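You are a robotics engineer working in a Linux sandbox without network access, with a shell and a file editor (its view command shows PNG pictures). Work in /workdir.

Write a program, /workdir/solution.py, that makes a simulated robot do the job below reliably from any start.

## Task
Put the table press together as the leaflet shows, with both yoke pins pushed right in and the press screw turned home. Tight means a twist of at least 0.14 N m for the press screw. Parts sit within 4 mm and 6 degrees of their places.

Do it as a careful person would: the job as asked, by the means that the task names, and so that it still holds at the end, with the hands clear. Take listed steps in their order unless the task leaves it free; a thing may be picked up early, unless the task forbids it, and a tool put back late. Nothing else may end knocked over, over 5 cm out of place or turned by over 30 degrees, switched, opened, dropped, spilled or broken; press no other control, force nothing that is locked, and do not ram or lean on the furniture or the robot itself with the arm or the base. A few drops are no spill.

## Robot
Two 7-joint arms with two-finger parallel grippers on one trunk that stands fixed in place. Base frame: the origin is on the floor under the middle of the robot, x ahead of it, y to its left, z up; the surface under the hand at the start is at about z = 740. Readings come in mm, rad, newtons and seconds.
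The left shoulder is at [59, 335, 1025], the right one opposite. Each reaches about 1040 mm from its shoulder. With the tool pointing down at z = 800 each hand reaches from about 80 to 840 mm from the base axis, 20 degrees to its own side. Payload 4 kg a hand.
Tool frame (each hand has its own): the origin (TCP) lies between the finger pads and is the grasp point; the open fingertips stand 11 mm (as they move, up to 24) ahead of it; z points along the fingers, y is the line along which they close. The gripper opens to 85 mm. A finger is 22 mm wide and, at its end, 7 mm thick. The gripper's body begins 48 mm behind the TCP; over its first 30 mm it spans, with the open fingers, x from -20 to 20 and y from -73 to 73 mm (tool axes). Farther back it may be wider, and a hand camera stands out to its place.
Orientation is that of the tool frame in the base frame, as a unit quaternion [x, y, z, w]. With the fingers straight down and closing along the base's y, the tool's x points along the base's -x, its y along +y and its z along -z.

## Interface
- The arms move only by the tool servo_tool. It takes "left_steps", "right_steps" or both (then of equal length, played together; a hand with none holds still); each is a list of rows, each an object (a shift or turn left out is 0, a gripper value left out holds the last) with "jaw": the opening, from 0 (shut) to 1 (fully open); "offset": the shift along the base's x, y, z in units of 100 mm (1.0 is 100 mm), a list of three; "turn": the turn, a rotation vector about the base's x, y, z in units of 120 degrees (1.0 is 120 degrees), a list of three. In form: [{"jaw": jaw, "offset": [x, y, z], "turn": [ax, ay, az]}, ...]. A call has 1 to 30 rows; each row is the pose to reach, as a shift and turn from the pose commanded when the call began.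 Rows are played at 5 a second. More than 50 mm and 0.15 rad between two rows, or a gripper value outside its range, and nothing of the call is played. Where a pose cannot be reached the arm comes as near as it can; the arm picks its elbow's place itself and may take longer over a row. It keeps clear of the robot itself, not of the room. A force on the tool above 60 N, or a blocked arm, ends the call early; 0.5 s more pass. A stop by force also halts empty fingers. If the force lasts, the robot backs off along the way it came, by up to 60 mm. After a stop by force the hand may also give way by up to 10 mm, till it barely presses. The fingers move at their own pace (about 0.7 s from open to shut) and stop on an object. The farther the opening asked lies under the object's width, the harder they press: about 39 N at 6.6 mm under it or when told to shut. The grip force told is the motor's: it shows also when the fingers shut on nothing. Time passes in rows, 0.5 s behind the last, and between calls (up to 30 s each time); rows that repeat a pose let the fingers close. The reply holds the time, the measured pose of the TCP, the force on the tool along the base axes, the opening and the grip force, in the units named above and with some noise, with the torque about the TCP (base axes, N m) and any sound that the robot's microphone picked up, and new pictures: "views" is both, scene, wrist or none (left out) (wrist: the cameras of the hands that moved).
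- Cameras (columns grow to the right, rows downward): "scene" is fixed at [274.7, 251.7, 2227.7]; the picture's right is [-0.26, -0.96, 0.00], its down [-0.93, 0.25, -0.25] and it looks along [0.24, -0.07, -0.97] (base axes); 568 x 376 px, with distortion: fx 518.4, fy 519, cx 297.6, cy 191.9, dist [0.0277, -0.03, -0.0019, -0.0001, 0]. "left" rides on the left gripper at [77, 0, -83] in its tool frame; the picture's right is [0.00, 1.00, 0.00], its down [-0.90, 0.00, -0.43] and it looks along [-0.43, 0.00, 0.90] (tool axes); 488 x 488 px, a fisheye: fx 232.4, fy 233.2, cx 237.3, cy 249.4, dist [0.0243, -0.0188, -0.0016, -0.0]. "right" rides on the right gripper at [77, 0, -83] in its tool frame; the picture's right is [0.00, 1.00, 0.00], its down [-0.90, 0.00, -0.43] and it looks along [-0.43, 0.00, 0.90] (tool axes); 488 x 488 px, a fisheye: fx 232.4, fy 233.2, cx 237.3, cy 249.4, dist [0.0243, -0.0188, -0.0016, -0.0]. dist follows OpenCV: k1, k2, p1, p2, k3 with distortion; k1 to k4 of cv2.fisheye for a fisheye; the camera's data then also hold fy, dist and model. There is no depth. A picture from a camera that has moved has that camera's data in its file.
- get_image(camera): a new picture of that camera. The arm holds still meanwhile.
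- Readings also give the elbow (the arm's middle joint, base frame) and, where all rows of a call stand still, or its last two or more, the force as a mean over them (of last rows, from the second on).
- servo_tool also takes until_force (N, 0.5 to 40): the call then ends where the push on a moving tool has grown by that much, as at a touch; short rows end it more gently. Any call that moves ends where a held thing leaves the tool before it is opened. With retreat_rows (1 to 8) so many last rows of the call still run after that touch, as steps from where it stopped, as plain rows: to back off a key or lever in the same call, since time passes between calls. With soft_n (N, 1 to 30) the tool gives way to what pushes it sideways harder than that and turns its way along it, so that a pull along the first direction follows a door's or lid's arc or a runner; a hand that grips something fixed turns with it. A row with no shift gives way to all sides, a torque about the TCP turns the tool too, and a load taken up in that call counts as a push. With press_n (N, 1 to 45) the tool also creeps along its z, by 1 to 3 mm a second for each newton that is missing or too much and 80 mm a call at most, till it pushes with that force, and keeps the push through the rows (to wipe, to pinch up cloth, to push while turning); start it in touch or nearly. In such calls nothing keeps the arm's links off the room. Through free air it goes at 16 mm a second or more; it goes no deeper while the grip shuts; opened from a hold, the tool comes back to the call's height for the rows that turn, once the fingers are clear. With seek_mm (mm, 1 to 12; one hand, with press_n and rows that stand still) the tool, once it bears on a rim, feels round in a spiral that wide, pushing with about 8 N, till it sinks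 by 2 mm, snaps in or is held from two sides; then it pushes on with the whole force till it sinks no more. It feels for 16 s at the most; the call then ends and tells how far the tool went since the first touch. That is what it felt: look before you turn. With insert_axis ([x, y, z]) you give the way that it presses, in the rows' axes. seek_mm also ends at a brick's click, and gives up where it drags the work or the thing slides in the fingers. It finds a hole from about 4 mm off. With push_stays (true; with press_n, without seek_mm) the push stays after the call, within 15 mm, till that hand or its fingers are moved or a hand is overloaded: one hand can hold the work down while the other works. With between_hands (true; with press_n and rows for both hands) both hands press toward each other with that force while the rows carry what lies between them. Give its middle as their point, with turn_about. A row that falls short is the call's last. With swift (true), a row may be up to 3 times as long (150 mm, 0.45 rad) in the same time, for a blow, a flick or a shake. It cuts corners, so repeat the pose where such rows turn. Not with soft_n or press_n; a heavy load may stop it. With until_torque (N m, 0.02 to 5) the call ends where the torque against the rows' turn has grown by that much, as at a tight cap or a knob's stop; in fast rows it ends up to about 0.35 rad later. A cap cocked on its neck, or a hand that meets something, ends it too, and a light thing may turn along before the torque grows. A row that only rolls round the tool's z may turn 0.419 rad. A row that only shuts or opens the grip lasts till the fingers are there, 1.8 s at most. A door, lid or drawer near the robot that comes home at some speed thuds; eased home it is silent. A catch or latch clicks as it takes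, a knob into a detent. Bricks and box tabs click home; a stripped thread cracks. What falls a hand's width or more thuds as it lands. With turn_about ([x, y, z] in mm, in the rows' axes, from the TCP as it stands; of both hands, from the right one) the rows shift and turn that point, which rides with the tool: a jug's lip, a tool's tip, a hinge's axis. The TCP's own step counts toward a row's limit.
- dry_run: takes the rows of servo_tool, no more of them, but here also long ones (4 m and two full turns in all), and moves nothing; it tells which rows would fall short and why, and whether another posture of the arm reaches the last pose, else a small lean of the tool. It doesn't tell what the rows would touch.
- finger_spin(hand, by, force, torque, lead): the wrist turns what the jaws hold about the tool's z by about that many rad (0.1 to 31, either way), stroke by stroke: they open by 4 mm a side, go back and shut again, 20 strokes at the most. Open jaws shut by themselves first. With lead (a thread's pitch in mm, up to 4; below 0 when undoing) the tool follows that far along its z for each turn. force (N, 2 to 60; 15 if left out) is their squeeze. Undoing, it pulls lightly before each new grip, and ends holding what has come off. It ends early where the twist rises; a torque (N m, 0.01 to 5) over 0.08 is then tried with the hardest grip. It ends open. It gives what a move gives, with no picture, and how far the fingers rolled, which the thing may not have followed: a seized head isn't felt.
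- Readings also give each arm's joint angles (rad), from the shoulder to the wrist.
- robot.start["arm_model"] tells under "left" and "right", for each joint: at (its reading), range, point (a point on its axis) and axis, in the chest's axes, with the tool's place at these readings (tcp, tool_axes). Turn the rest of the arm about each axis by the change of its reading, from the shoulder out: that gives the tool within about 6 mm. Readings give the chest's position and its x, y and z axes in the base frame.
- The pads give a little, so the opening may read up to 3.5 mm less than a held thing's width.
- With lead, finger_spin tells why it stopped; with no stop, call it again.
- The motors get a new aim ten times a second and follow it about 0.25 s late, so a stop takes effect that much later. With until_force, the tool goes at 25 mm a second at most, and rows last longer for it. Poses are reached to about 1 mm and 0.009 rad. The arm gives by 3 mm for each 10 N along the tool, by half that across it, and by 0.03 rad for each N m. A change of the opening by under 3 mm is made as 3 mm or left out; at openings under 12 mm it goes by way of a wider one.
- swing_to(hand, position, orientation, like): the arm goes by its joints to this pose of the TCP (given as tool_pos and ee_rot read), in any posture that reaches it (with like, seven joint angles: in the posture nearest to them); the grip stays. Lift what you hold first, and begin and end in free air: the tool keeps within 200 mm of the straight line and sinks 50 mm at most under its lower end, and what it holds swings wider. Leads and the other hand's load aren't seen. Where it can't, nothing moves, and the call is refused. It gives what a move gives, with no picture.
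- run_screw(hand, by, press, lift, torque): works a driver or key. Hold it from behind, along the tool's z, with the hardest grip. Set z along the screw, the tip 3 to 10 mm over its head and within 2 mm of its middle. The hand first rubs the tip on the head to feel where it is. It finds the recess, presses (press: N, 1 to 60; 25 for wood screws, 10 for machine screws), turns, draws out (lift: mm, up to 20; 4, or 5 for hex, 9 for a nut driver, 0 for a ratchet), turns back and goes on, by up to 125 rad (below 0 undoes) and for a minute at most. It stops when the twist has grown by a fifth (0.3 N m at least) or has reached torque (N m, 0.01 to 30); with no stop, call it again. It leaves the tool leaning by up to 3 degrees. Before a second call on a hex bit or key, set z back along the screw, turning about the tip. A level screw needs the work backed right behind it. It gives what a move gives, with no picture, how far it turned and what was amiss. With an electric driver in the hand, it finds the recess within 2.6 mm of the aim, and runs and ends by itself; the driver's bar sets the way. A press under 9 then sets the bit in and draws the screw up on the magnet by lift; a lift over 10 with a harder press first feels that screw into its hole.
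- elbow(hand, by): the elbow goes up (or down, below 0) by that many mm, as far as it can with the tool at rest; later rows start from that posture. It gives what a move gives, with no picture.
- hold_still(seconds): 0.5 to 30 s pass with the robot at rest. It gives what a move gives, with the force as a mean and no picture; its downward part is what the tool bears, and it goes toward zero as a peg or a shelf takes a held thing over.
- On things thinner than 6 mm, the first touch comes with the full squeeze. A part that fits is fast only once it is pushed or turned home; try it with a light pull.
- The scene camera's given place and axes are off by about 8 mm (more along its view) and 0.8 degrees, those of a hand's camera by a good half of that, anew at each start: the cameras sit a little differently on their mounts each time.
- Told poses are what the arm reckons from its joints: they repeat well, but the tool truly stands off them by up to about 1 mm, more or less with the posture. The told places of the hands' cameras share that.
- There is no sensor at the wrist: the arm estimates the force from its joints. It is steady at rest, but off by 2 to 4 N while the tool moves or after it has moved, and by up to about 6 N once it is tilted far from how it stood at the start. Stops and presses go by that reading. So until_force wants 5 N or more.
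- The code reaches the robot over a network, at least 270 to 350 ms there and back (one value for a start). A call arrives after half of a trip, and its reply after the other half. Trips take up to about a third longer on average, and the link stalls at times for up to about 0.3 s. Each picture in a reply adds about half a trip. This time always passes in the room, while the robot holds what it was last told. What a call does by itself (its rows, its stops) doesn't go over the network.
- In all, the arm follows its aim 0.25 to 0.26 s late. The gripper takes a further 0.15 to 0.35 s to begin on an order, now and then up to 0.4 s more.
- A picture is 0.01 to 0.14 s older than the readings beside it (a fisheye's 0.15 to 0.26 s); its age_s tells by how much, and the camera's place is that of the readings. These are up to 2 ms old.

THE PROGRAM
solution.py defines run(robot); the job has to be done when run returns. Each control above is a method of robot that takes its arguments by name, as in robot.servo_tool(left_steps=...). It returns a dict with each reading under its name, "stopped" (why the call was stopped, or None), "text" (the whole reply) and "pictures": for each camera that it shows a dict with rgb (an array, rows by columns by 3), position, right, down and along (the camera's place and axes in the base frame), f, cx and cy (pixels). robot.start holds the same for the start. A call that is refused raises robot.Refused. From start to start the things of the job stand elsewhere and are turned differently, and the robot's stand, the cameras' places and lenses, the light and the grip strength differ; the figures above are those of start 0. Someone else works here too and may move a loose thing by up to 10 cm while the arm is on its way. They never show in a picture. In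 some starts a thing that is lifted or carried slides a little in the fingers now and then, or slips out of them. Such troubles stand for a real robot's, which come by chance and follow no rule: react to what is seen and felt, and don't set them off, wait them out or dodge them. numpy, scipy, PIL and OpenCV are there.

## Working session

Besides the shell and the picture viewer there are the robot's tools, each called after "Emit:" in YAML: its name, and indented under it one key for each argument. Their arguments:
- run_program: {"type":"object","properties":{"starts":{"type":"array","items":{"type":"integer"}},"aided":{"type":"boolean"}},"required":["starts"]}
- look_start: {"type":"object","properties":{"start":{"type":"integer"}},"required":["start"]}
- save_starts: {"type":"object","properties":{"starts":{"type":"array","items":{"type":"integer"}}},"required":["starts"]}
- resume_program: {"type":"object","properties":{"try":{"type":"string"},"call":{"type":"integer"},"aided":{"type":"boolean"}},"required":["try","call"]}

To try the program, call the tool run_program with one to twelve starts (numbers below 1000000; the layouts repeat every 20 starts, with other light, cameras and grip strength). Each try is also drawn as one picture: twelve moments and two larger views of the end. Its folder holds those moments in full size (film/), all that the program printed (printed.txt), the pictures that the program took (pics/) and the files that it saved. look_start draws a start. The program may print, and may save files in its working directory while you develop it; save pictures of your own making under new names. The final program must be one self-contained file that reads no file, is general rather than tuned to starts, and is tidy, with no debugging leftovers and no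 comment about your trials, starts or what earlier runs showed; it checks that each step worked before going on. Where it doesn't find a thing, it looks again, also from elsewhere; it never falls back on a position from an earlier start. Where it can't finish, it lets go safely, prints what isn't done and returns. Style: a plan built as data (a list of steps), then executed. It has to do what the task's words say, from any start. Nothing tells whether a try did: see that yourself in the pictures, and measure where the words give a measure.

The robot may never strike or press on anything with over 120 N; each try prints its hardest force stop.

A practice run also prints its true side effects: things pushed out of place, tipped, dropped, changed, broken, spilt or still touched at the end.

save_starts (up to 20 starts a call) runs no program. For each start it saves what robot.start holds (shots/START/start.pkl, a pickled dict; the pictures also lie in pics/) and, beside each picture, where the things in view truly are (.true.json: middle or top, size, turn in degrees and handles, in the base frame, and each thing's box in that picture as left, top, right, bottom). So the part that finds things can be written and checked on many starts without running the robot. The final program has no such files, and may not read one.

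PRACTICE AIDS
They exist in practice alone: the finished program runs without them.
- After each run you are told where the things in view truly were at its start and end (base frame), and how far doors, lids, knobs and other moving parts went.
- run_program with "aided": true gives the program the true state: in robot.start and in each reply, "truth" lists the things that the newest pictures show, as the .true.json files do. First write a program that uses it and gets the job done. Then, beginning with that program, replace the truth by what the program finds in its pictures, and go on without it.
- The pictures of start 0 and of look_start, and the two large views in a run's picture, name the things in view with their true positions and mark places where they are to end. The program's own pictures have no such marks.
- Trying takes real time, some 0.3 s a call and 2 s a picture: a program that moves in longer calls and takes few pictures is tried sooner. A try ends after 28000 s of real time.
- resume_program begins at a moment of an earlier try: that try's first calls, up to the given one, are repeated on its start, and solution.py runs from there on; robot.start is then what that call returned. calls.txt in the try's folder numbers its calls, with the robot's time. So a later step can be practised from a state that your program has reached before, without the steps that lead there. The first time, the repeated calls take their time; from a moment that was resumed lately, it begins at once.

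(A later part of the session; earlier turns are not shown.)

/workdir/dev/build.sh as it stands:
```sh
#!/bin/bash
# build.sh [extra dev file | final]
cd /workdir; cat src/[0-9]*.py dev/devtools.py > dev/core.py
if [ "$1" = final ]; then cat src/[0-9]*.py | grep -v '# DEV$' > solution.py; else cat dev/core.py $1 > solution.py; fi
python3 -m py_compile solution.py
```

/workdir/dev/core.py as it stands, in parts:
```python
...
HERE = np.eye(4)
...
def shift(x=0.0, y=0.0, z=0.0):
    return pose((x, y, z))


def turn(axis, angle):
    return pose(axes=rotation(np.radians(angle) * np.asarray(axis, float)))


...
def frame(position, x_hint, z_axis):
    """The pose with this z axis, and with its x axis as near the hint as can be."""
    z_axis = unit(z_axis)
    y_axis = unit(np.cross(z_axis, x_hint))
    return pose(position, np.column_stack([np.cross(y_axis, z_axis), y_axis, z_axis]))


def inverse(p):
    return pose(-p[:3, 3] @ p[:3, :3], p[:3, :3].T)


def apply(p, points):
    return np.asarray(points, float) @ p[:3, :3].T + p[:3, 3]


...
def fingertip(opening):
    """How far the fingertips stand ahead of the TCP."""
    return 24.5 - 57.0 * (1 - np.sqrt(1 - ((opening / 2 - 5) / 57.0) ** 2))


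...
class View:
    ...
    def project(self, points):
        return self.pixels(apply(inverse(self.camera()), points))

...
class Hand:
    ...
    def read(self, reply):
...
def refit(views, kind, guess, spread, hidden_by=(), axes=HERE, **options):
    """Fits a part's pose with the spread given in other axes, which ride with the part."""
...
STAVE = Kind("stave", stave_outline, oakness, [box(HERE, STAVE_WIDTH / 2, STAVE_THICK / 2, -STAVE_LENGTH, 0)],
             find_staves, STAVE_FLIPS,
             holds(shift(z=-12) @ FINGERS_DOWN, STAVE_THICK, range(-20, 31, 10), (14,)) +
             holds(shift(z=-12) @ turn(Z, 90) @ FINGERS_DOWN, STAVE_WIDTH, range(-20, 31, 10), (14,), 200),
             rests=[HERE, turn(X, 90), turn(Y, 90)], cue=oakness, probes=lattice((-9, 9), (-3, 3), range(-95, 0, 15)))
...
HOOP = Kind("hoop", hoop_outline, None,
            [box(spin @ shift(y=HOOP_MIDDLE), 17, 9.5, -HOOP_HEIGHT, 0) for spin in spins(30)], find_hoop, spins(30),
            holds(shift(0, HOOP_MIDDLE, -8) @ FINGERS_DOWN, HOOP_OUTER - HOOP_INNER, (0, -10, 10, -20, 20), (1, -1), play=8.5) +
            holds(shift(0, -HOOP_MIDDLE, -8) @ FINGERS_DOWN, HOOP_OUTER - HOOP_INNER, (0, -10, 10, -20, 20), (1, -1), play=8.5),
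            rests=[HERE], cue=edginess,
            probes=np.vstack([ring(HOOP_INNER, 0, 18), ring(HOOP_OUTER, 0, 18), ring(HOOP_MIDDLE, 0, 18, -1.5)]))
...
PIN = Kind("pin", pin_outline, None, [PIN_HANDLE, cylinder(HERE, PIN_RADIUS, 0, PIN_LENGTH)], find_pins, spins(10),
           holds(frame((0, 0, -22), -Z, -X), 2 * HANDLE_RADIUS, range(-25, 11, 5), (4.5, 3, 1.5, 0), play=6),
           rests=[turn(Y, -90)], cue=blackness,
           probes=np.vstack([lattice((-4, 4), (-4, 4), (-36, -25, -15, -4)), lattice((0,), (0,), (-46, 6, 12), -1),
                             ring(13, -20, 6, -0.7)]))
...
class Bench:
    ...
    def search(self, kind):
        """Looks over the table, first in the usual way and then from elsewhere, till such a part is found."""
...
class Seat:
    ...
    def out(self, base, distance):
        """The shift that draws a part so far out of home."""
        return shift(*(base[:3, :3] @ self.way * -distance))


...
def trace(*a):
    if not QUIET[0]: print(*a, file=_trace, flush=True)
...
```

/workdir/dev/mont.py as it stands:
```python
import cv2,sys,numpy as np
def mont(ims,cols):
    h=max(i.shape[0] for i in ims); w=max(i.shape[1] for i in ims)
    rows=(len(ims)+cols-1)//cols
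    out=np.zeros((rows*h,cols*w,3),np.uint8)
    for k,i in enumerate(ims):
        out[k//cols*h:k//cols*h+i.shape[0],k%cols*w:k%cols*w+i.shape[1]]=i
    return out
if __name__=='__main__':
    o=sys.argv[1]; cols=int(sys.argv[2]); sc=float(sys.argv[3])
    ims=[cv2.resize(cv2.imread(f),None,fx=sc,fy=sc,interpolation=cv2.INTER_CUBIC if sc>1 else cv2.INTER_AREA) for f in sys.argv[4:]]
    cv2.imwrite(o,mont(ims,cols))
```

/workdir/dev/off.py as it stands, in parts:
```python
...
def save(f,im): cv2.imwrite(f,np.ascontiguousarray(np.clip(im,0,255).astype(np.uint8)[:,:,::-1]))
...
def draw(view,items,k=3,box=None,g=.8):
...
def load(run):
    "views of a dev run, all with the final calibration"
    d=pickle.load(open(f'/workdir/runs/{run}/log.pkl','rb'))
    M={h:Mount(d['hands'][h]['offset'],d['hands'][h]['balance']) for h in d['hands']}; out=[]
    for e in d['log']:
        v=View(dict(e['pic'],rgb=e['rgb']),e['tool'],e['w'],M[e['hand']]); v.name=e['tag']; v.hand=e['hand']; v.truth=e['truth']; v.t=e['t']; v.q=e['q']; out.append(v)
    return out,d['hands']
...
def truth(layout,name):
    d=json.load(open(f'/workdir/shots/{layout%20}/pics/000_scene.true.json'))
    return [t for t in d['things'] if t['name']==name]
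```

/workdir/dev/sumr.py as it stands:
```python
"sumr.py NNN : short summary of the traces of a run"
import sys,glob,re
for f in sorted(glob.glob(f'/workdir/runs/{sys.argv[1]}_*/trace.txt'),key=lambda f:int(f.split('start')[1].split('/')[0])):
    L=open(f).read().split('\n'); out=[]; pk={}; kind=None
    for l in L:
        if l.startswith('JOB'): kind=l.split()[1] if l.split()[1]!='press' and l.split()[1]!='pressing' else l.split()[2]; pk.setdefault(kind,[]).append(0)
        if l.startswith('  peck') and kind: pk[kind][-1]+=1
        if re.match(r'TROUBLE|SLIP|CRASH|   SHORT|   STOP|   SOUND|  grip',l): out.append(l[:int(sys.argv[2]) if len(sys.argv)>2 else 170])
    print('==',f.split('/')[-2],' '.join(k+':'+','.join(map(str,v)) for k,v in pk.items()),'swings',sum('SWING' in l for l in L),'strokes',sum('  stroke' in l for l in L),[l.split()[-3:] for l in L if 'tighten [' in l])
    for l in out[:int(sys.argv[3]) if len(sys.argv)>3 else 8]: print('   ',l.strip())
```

View /workdir/runs/020_start55/film.png

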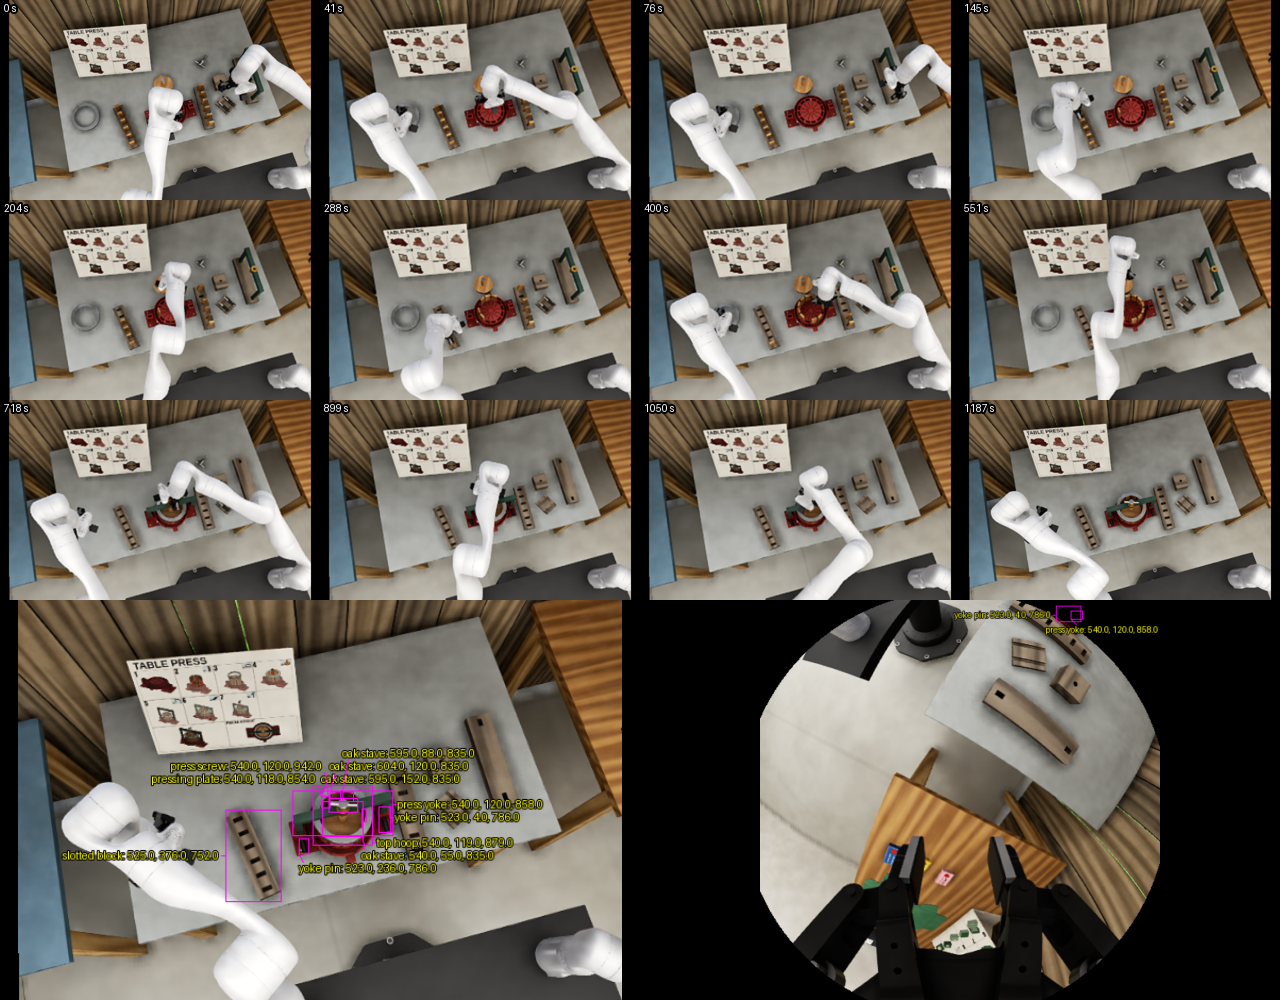

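```bash
cd /workdir && python3 - <<'E'
import glob,re
for f in sorted(glob.glob('runs/01[5-9]_*/trace.txt')+glob.glob('runs/020_*/trace.txt')):
    L=open(f).read().split('\n'); out=[]; kind=None; first=True
    for l in L:
        if l.startswith('JOB'): kind=l.split()[1] if not l.split()[1].startswith('press') else l.split()[2]; first=True
        if l.startswith('  held') and kind!='stave' and first:
            m=re.findall(r'\[(.*?)\]',l); out.append(f"{kind}[{' '.join(m[0].split())}]")
        if l.startswith('  peck') and first:
            first=False
            m=re.search(r'\] (-?[\d.]+)(?: then (-?[\d.]+))?',l)
            if kind=='stave': out.append(m.group(2) and f"{21.6-float(m.group(2)):.0f}" or f"r{m.group(1)}")
        if l.startswith('SLIP'): out.append('SLIP-'+kind)
    g=[l for l in L if l.startswith('  hover')]
    print(f.split('/')[1], g[0].split(']')[1].split()[0] if g else '', *out)
E
```

```text
015_start25 
016_start25 
017_start25 
018_start40  r0.9 1 1 0 0 r1.4 -0 -1 0 -2 -2 12 -2 -2
018_start42  0 r1.8 -0 0 0 r1.2 -0 r2.0 -1 r1.9 -0 -0 hoop[-0.2 0.1 -0.] plate[0.4 0.5 0.9] yoke[0.1 -0.5 -0.1] pin[-1.4 -0.1 2.4] pin[-1.4 0. 2.2] screw[-0.4 -0.1 -0.1]
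018_start43  -1 -0 -0 -0 -0 -1 -0 -0 0 -0 -2 -2 -2 -2 -2
018_start45  0 0 -0 -0 r0.2 -0 -0 r1.6 -0 r1.3 -0 0 hoop[0.5 -0.2 -0.6] plate[0.9 0.1 1.2] yoke[-0.8 1. 0.1] pin[-1.2 -0.1 2.7] pin[-1.2 -0.3 2.] screw[2.1 0.1 -0.2]
019_start47 
019_start49 
019_start50 
019_start54  yoke[-0.1 0.9 -0.1] screw[0.5 1.5 -3.1] screw[0. 0.1 -3.8] screw[-1. 0.2 -0.1] screw[0.3 1.9 -3.3]
020_start44 32.9 0 -2 r-0.0 -0 0 r-1.5 -0 0 0 3 -0 0 hoop[0.9 -0.1 -1.7] plate[0.4 0.5 1.1] yoke[0.5 -1. 0.1] SLIP-pin pin[-1.8 -0. 2.7]
020_start46 30.0 1 -0 r1.8 r1.4 -0 0 0 r1.1 0 r1.7 0 -1 hoop[-0.7 -0.3 -0.8] plate[0. -0.1 0.8] yoke[-0.5 1.8 -0.7] pin[-1.9 0.4 2.8] pin[-1.9 0.4 1.4] screw[-0.4 2.3 -0.9]
020_start47 20.9 0 0 -2 -0 -0 -0 0 SLIP-stave -0 0 r0.7 0
020_start48 23.1 r-7.9 r-0.4 0 r-0.4 0 r1.5 r0.2 -0 -4 r-1.5 r-1.1 -0 hoop[0.3 -0.2 -1.5] plate[1.3 -0.2 0.5] yoke[-0.6 0.4 -0.2] pin[-1.5 0.3 1.3] pin[-0.5 0.5 1.2] screw[0.3 -0.6 2.1]
020_start49 23.1 0 7 -0
020_start50 44.8 0 -0 r1.8 0 0 0 4 2 -0 0 0 r-2.1 SLIP-hoop
020_start51 31.9 0 r1.3 -0 0 r2.3 r0.6 r1.6 -0 r-0.3 -0 r2.9
020_start53 38.0 -1 0 -0 1 r1.3 -0 -0 0 r1.7 0 0
020_start55 21.5 0 0 0 1 -1 0 0 0 -0 -0 r1.1 -0 hoop[-0.4 -0. -0.5] plate[-0.7 0.3 0.9] yoke[0. 1. -0.1] pin[-1.3 0.4 2.7] pin[-1.9 -0. 2.9] screw[0.1 -2.5 0.2]
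020_start58 42.2 0 0 0 0 0 0 0 0 -0 -0 -0 1 hoop[-0.7 0.1 -0.] plate[0.6 0.4 1.1] yoke[-0.4 0.2 0.9] pin[-1.7 0.3 2.6] pin[-2.1 -0.5 2.8] screw[-0.2 -1.6 1.]
020_start60 35.7 0 -0 0 -0 -0 -0 0 r1.4 r2.3 0 r0.5 -0 hoop[-0.4 0.1 -1.8] plate[-1. 0.1 1.7] yoke[0.7 -1.2 -0.9] pin[-1.7 -0.2 1.9] pin[-0.8 0. 2.5] screw[0.1 -0.1 -0.5]
020_start63 42.1 -0 r2.8 -0 0 0 0 -0 r1.2 -0 -0 r1.9 -0 hoop[-0.9 -0.2 -0.4] plate[-1.1 -0.3 2.1] yoke[-0.5 1.1 0.] pin[-1.6 0. 1.7]
```

```bash
cd /workdir && OMP_NUM_THREADS=1 python3 - <<'E'
import sys; sys.path.insert(0,'dev')
from off import *
vs,H=load('020_start55')
ims=[]
for i,box in ((78,150),(81,150),(69,260),(70,260),(71,260),(79,150)):
    v=vs[i]; k=list(v.truth)[0]; g,p=v.truth[k]
    kind=PIN if 'pin' in v.name else HOOP
    if k=='held': p=v.tool@p
    c=v.project(apply(p,kind.middle)).astype(int); h=box//2
    im=np.pad(255*(v.rgb/255)**.7,((h,h),(h,h),(0,0)))[c[1]:c[1]+2*h,c[0]:c[0]+2*h]
    ims.append(cv2.resize(im,(450,450),interpolation=cv2.INTER_CUBIC).clip(0,255).astype(np.uint8))
save('v/a.png',mont(ims,3))
E
grep -n "SLIP" -B6 -A6 runs/020_start44/trace.txt runs/020_start50/trace.txt runs/020_start47/trace.txt | cut -c1-260
```

```text
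runs/020_start44/trace.txt-220-JOB pin left 2 cost 95 w 16.0 take [ 446. -132.  782.] yaw 7 lean [0. 0.] put [455. 348. 807.] yaw 0 lean [  0. -30.]
runs/020_start44/trace.txt-221-  pre #64 0.81 79 [0.  0.4 0.3] [1.4 0.  0. ]
runs/020_start44/trace.txt-222-  at [-0.13 -0.43  0.22] [-1.9 -0.9  0.2]
runs/020_start44/trace.txt-223-   STOP servo_tool stopped in row 27 (left hand): the held thing left the tool; the commanded pose is now the measured one
runs/020_start44/trace.txt-224-   SOUND heard: thud
runs/020_start44/trace.txt-225-TROUBLE push pin 1 right in the pin slipped out of the left hand
runs/020_start44/trace.txt:226:SLIP pin [426.  94. 949.] yaw 174 lean [  0. -14.] from [ 468.3  -130.14  758.  ] 6.1, -529.8, 1377.0]
runs/020_start44/trace.txt-227-left joints allow a turn about the tool's z of: [4.538, -3.142]
runs/020_start44/trace.txt-228-chest position: [-0.0, 0.0, 1024.9]
runs/020_start44/trace.txt-229-chest axes: [[1.0, 0.0, 0.0], [0.0, 1.0, 0.0], [0.0, 0.0, 1.0]]
runs/020_start44/trace.txt-230-heard: thud
runs/020_start44/trace.txt-231-stopped in row 27 (left hand): the held thing left the tool; the commanded pose is now the measured one
runs/020_start44/trace.txt-232-     pin 0.48 0.37 [443.  72.] -5
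--
runs/020_start50/trace.txt-145-STEP put the hoop over the staves 562 call 261
runs/020_start50/trace.txt-146-JOB hoop left 1 cost 25 w 19.0 take [350. 545. 774.] yaw 90 lean [0. 0.] put [405.  61. 904.] yaw 150 lean [-0.  0.]
runs/020_start50/trace.txt-147-  pre #53 0.50 70 [-1.4 -1.6  0. ] [ 0.  0. -0.]
runs/020_start50/trace.txt-148-  at [-0.35  0.52  0.12] [0.6 0.2 0.2]
runs/020_start50/trace.txt-149-   STOP servo_tool stopped in row 14 (left hand): the held thing left the tool; the commanded pose is now the measured one
runs/020_start50/trace.txt-150-TROUBLE put the hoop over the staves the hoop slipped out of the left hand
runs/020_start50/trace.txt:151:SLIP hoop [378. 296. 907.] yaw 121 lean [-0.  0.] from [417.42 543.84 759.  ] : [185.0, -419.9, 1416.0]
runs/020_start50/trace.txt-152-left joints allow a turn about the tool's z of: [3.665, -4.189]
runs/020_start50/trace.txt-153-chest position: [0.2, -0.1, 1024.7]
runs/020_start50/trace.txt-154-chest axes: [[1.0, 0.0, -0.0001], [0.0, 1.0, 0.0], [0.0001, 0.0, 1.0]]
runs/020_start50/trace.txt-155-stopped in row 14 (left hand): the held thing left the tool; the commanded pose is now the measured one
runs/020_start50/trace.txt-156-STEP put the hoop over the staves 601 call 276
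runs/020_start50/trace.txt-157-TROUBLE put the hoop over the staves no hoop is to be seen
--
runs/020_start47/trace.txt-92-JOB stave left 5 cost 31 w 11.0 take [512. -51. 844.] yaw 88 lean [0. 0.] put [646. 201. 883.] yaw 120 lean [-0.  0.]
runs/020_start47/trace.txt-93-  pre #38 0.93 37 [-2.3 -0.4  0. ] [0.  0.  0.2]
runs/020_start47/trace.txt-94-  at [0.83 0.02 0.6 ] [-0.2 -0.8  1. ]
runs/020_start47/trace.txt-95-   STOP servo_tool stopped in row 8 (left hand): the held thing left the tool; the commanded pose is now the measured one
runs/020_start47/trace.txt-96-   SOUND heard: thud
runs/020_start47/trace.txt-97-TROUBLE stand stave 8 in a slot the stave slipped out of the left hand
runs/020_start47/trace.txt:98:SLIP stave [ 571.   57. 1000.] yaw 102 lean [-0. -0.] from [511.94 -53.07 846.  ] 
runs/020_start47/trace.txt-99-left joints allow a turn about the tool's z of: [2.618, -4.189]
runs/020_start47/trace.txt-100-chest position: [-0.0, 0.2, 1024.9]
runs/020_start47/trace.txt-101-chest axes: [[1.0, 0.0001, 0.0001], [-0.0001, 1.0, -0.0001], [-0.0001, 0.0001, 1.0]]
runs/020_start47/trace.txt-102-heard: thud
runs/020_start47/trace.txt-103-stopped in row 8 (left hand): the held thing left the tool; the commanded pose is now the measured one
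runs/020_start47/trace.txt-104-  found stave [680. -57. 846.] [0. 0. 1.]
```

View /workdir/v/a.png

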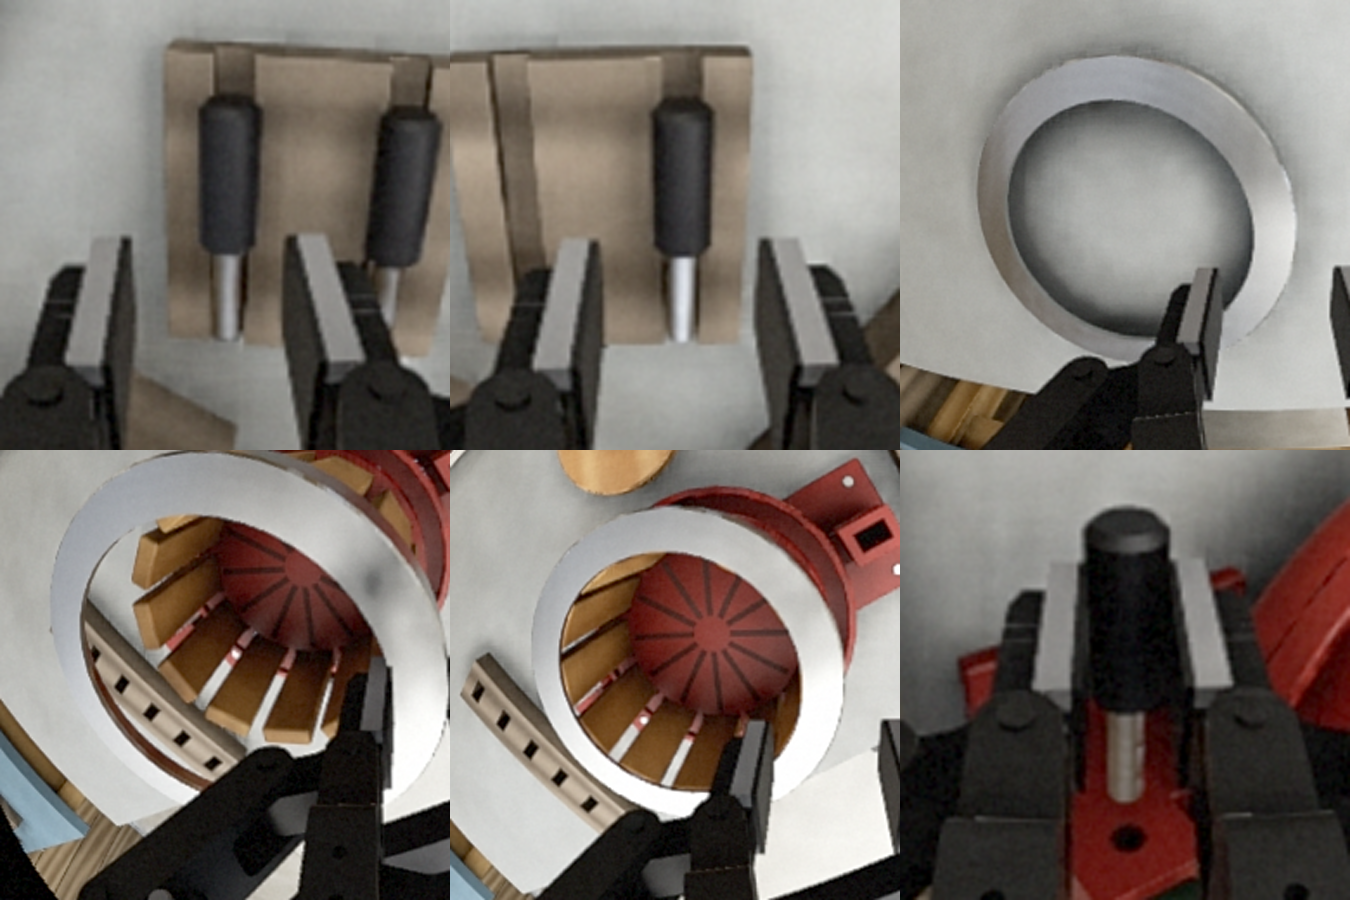

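```bash
cd /workdir && python3 dev/sumr.py 020 10 0 | cut -c1-200; grep -h "peck" runs/020_start48/trace.txt | cut -c1-70 | head -60 | paste - - ; python3 - <<'E'
import json,collections
S=collections.defaultdict(list)
for L in range(20):
    for t in json.load(open(f'shots/{L}/pics/000_scene.true.json'))['things']:
        S[t['name']].append((tuple(t['size']),tuple(t.get('foot_top_z',()))))
for k,v in S.items(): print(k,collections.Counter(v).most_common(3))
E
```

```text
== 020_start44 stave:1,1,6,1,1,25,1,1,1,25,1,1 hoop:1 plate:1 yoke:1 pin:0,1 swings 0 strokes 0 []
== 020_start46 stave:1,1,2,2,1,1,1,3,1,2,1,1 hoop:1 plate:2 yoke:1 pin:1,1 screw:1 swings 0 strokes 0 []
== 020_start47 stave:1,1,1,1,1,1,1,0,1,1,4,1 swings 0 strokes 0 []
== 020_start48 stave:35,8,1,2,1,2,8,1,1,8,6,1 hoop:1 plate:1 yoke:1 pin:1,48 screw:7 swings 1 strokes 18 []
== 020_start49 stave:1,63,1,0,0,0,0,0 swings 0 strokes 0 []
== 020_start50 stave:1,1,2,1,1,1,4,1,1,1,1,6 hoop:0 swings 0 strokes 0 []
== 020_start51 stave:1,3,1,1,6,2,2,1,2,0,1,49,0,0,0,0,0 swings 1 strokes 0 []
== 020_start53 stave:1,1,1,1,2,1,1,1,2,0,1,1,0,0,0,0,0 swings 0 strokes 0 []
== 020_start55 stave:1,1,1,1,1,1,1,1,1,0,1,3,0,1 hoop:1 plate:1 yoke:1 pin:2,2 screw:1 swings 1 strokes 24 [['0.97', 'open', '-0.03']]
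== 020_start58 stave:1,1,1,1,1,1,1,1,1,1,1,1 hoop:1 plate:1 yoke:2 pin:1,2 screw:0,1 swings 0 strokes 25 [['0.54', 'open', '0.17']]
== 020_start60 stave:1,1,1,1,1,1,1,10,5,1,5,1 hoop:1 plate:2 yoke:1 pin:2,1 screw:1 swings 0 strokes 21 []
== 020_start63 stave:1,2,1,1,1,1,1,3,1,1,3,1 hoop:0,1 plate:2 yoke:2 pin:1 swings 1 strokes 0 []
  peck 0 [0. 0.] -7.9	  peck 1 [-0.7  -1.21] -8.0
  peck 2 [ 0.7  -1.21] -9.4	  peck 3 [1.4 0. ] -7.5
  peck 4 [0.7  1.21] -7.6	  peck 5 [-0.7   1.21] -7.6
  peck 6 [-1.4  0. ] -7.6	  peck 7 [-2.1  -1.21] -7.6
  peck 8 [ 0.   -2.42] -4.6	  peck 9 [ 2.1  -1.21] -6.2
  peck 10 [2.1  1.21] -3.9 then -2.7/21.6 [-2.1  0.3 -0.5] [-4.97  0.3	  peck 11 [0.   2.42] -3.3 then -2.3/21.6 [-0.9  0.   1. ] [-4.2   1.9
  peck 12 [-2.1   1.21] -2.7 then -2.0/21.6 [-1.  -0.3  1.6] [-2.11  1	  peck 13 [-1.4  -2.42] -3.1 then -2.3/21.6 [-1.6  1.3  1.6] [ 0.53  0
  peck 14 [ 1.4  -2.42] -3.4 then -2.4/21.6 [-1.7  2.2  0.3] [-1.04 -2	  peck 15 [2.8 0. ] -2.5 then -1.4/21.6 [-0.3  0.3  1.6] [-3.16 -1.04 
  peck 16 [1.4  2.42] -1.5 then -0.5/21.6 [-1.9  2.   0.2] [-4.39  0.7	  peck 17 [-1.4   2.42] -1.4 then -0.8/21.6 [-0.4  0.7  0. ] [-2.72  2
  peck 18 [-2.8  0. ] -0.6 then 0.3/21.6 [-1.7 -0.5  0.8] [-0.42  2.79	  peck 0 [0. 0.] 1.0
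  peck 1 [-0.7  -1.21] 1.1	  peck 2 [ 0.7  -1.21] 1.2
  peck 3 [1.4 0. ] 1.4	  peck 4 [0.7  1.21] 1.7
  peck 5 [-0.7   1.21] 2.2	  peck 6 [-1.4  0. ] 2.0
  peck 7 [-2.1  -1.21] 2.2	  peck 8 [ 0.   -2.42] 3.6
  peck 9 [ 2.1  -1.21] 2.7	  peck 10 [2.1  1.21] 2.4
  peck 11 [0.   2.42] 2.7	  peck 12 [-2.1   1.21] 2.7
  peck 13 [-1.4  -2.42] 2.7	  peck 14 [ 1.4  -2.42] 6.1 then 9.2/21.6 [-0.2  0.   1.6] [-3.78 -3.5
  peck 15 [2.8 0. ] 6.9 then 22.4/21.6 [-0.1  0.   7.7] [-4.13 -1.3  -	  peck 0 [0. 0.] -0.4
  peck 1 [-0.7  -1.21] -0.7	  peck 2 [ 0.7  -1.21] -2.2
  peck 3 [1.4 0. ] -2.2	  peck 4 [0.7  1.21] -2.0
  peck 5 [-0.7   1.21] -0.6	  peck 6 [-1.4  0. ] 7.0 then 15.4/21.6 [-1.6 -0.3 -0.9] [2.18 0.15 6.
  peck 7 [-2.1  -1.21] 5.4 then 19.9/21.6 [-1.2 -0.9  2.3] [ 2.83 -0.5	  peck 0 [0. 0.] 7.4 then 21.3/21.6 [-2.8  1.8  8.5] [-0.39  0.03  0.3
  peck 0 [0. 0.] -0.4	  peck 1 [-0.7  -1.21] 6.5 then 21.5/21.6 [-0.4  4.6  7. ] [ 0.67 -0.4
  peck 0 [0. 0.] 8.9 then 21.6/21.6 [-5.3  1.9  6.7] [-0.01  0.6   0.0	  peck 0 [0. 0.] 1.5
  peck 1 [-0.7  -1.21] 8.0 then 21.3/21.6 [-3.4 -0.8  6.6] [0.88 0.14 	  peck 0 [0. 0.] 0.2
  peck 1 [-0.7  -1.21] 0.9	  peck 2 [ 0.7  -1.21] 0.8
  peck 3 [1.4 0. ] 0.6	  peck 4 [0.7  1.21] 1.7
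  peck 5 [-0.7   1.21] 6.8 then 18.4/21.6 [-1.   1.4 -0.4] [ 1.05 -0.2	  peck 6 [-1.4  0. ] 6.0 then 18.5/21.6 [-0.6  0.9 -0.1] [ 0.26 -1.29 
  peck 7 [-2.1  -1.21] 7.1 then 18.6/21.6 [-0.2 -0.6  8.6] [ 0.46 -1.8	  peck 0 [0. 0.] 7.9 then 22.0/21.6 [-1.5 -0.2  4.2] [-0.05 -0.15 -0.4
  peck 0 [0. 0.] 7.9 then 26.0/21.6 [-2.1 -1.5 16.1] [-0.19  0.01 -4.4	  peck 0 [0. 0.] -1.5
oak stave [(((26.0, 11.0, 100.0), (746.0, 846.0)), 240)]
yoke pin [(((16.0, 16.0, 72.0), (750.0, 766.0)), 40)]
top hoop [(((156.0, 156.0, 19.0), (740.0, 759.0)), 20)]
pressing plate [(((110.0, 110.0, 93.0), (740.0, 833.0)), 20)]
```

```bash
cd /workdir && dev/build.sh && OMP_NUM_THREADS=1 python3 - <<'E'
import sys,re; sys.path.insert(0,'dev')
from off import *
ims=[]
for r in ('020_start44','020_start48','020_start49','020_start50'):
    vs,H=load(r); L=open(f'runs/{r}/trace.txt').read().split('\n'); kind=None
    for i,l in enumerate(L):
        if l.startswith('JOB'): kind=l.split()[1]
        if l.startswith('  held') and kind=='stave':
            n=int(l.split('#')[1].split()[0]); P=[]
            for m in L[i+1:]:
                if m.startswith('  peck'): P.append(m)
                elif P: break
            if len(P)<4 and len(ims)%6!=5: continue
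            v=vs[n]; g,f=v.truth['held']
            ent=[p for p in P if 'then' in p]
            # tip by the full outline, slide by touch
            d0=float(re.search(r'\] (-?[\d.]+)',P[0]).group(1)); s=max(0,1.3-d0) if 'then' not in P[0] else 21.6-float(re.search(r'then (-?[\d.]+)',P[0]).group(1))
            pads=shift(z=fingertip(11)-12); best=[]
            for sw in (0,-4,4,-8,8):
                ax=pads@turn(Y,sw); ft=refit([v],STAVE,ax@inverse(pads)@shift(z=s)@g,(0.5,0.3,0.5,0.3,3,0.4),[box(HERE,20,20,-60,6)],ax,carried=True,reaches=(5,3,2,1.5))
                tip=apply(v.tool@ft.pose,(0,0,-100))-apply(v.tool@f,(0,0,-100)); best.append((ft.weight,ft,tip))
            w,ft,tip=max(best,key=lambda b:b[0]); A=frame((0,0,0),X+Y,-Z)[:3,:3]
            print(len(ims),r[-2:],n,'pecks',len(P),f's {s:.1f} vis',(tip@A)[:2].round(1),f'{ft.share:.2f}','wdir',(v.tool[:3,0]@A)[:2].round(1),'| entered',ent[0].split('then')[0][6:]+ent[0].split('then')[1][:6] if ent else None)
            im=draw(v,[(v.tool@ft.pose,STAVE.outline)],k=5)
            c=(v.project(apply(v.tool@g,(0,0,-70)))*5).astype(int); im=im[c[1]-150:c[1]+150,c[0]-100:c[0]+100].copy(); cv2.putText(im,str(len(ims)),(5,20),0,.7,(255,255,0),2); ims.append(im)
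save('v/a.png',mont(ims[:24],8))
E
```

```text
0 44 24 pecks 6 s 1.3 vis [ 1.6 -0.6] 0.93 wdir [ 1.  -0.3] | entered  5 [-0.7   1.21] 5.8  20.1/
1 44 33 pecks 19 s 2.8 vis [ 0.4 -0.5] 0.67 wdir [-0.7  0.7] | entered  1 [-0.7  -1.21] 4.8  18.5/
2 44 34 pecks 6 s 6.3 vis [ 1.6 -1.9] 0.63 wdir [-0.7  0.7] | entered  0 [0. 0.] 8.1  15.3/
3 44 46 pecks 19 s 3.4 vis [0.7 0.2] 0.63 wdir [1.  0.3] | entered  0 [0. 0.] 8.2  18.2/
4 44 47 pecks 6 s 3.3 vis [1.2 0.3] 0.53 wdir [1.  0.3] | entered  0 [0. 0.] 7.4  18.3/
5 44 50 pecks 1 s -0.1 vis [-0.1  0.6] 0.64 wdir [-0.3  1. ] | entered  0 [0. 0.] 7.7  21.7/
6 48 18 pecks 19 s 9.2 vis [-1.7 -2.2] 0.62 wdir [0.7 0.7] | entered  10 [2.1  1.21] -3.9  -2.7/
7 48 19 pecks 16 s 0.3 vis [-8.4 -8.7] 0.07 wdir [0.7 0.7] | entered  14 [ 1.4  -2.42] 6.1  9.2/2
8 48 22 pecks 8 s 1.7 vis [ 2.7 -0.6] 0.57 wdir [ 1.  -0.2] | entered  6 [-1.4  0. ] 7.0  15.4/
9 48 37 pecks 8 s 1.1 vis [ 0.1 -0.3] 0.57 wdir [ 0.7 -0.7] | entered  5 [-0.7   1.21] 6.8  18.4/
10 48 46 pecks 8 s 2.8 vis [1.1 0.2] 0.77 wdir [1.  0.3] | entered  1 [-0.7  -1.21] 5.2  18.0/
11 48 49 pecks 6 s 2.4 vis [-0.7  0.4] 0.50 wdir [ 0.7 -0.7] | entered  1 [-0.7  -1.21] 5.6  18.5/
12 49 21 pecks 19 s 6.6 vis [-0.1  0.2] 0.93 wdir [-0.7  0.7] | entered  0 [0. 0.] 7.4  15.0/
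13 49 22 pecks 37 s 0.0 vis [ 0.7 -0.3] 0.96 wdir [-0.7  0.7] | entered  1 [-0.7  -1.21] 7.7  9.6/2
14 50 36 pecks 4 s 4.1 vis [-2.2  0. ] 0.53 wdir [ 1.  -0.3] | entered  0 [0. 0.] 7.4  17.5/
15 50 51 pecks 6 s 3.4 vis [-0.8 -2.3] 0.27 wdir [0.3 1. ] | entered  5 [-0.7   1.21] 4.4  20.0/
```

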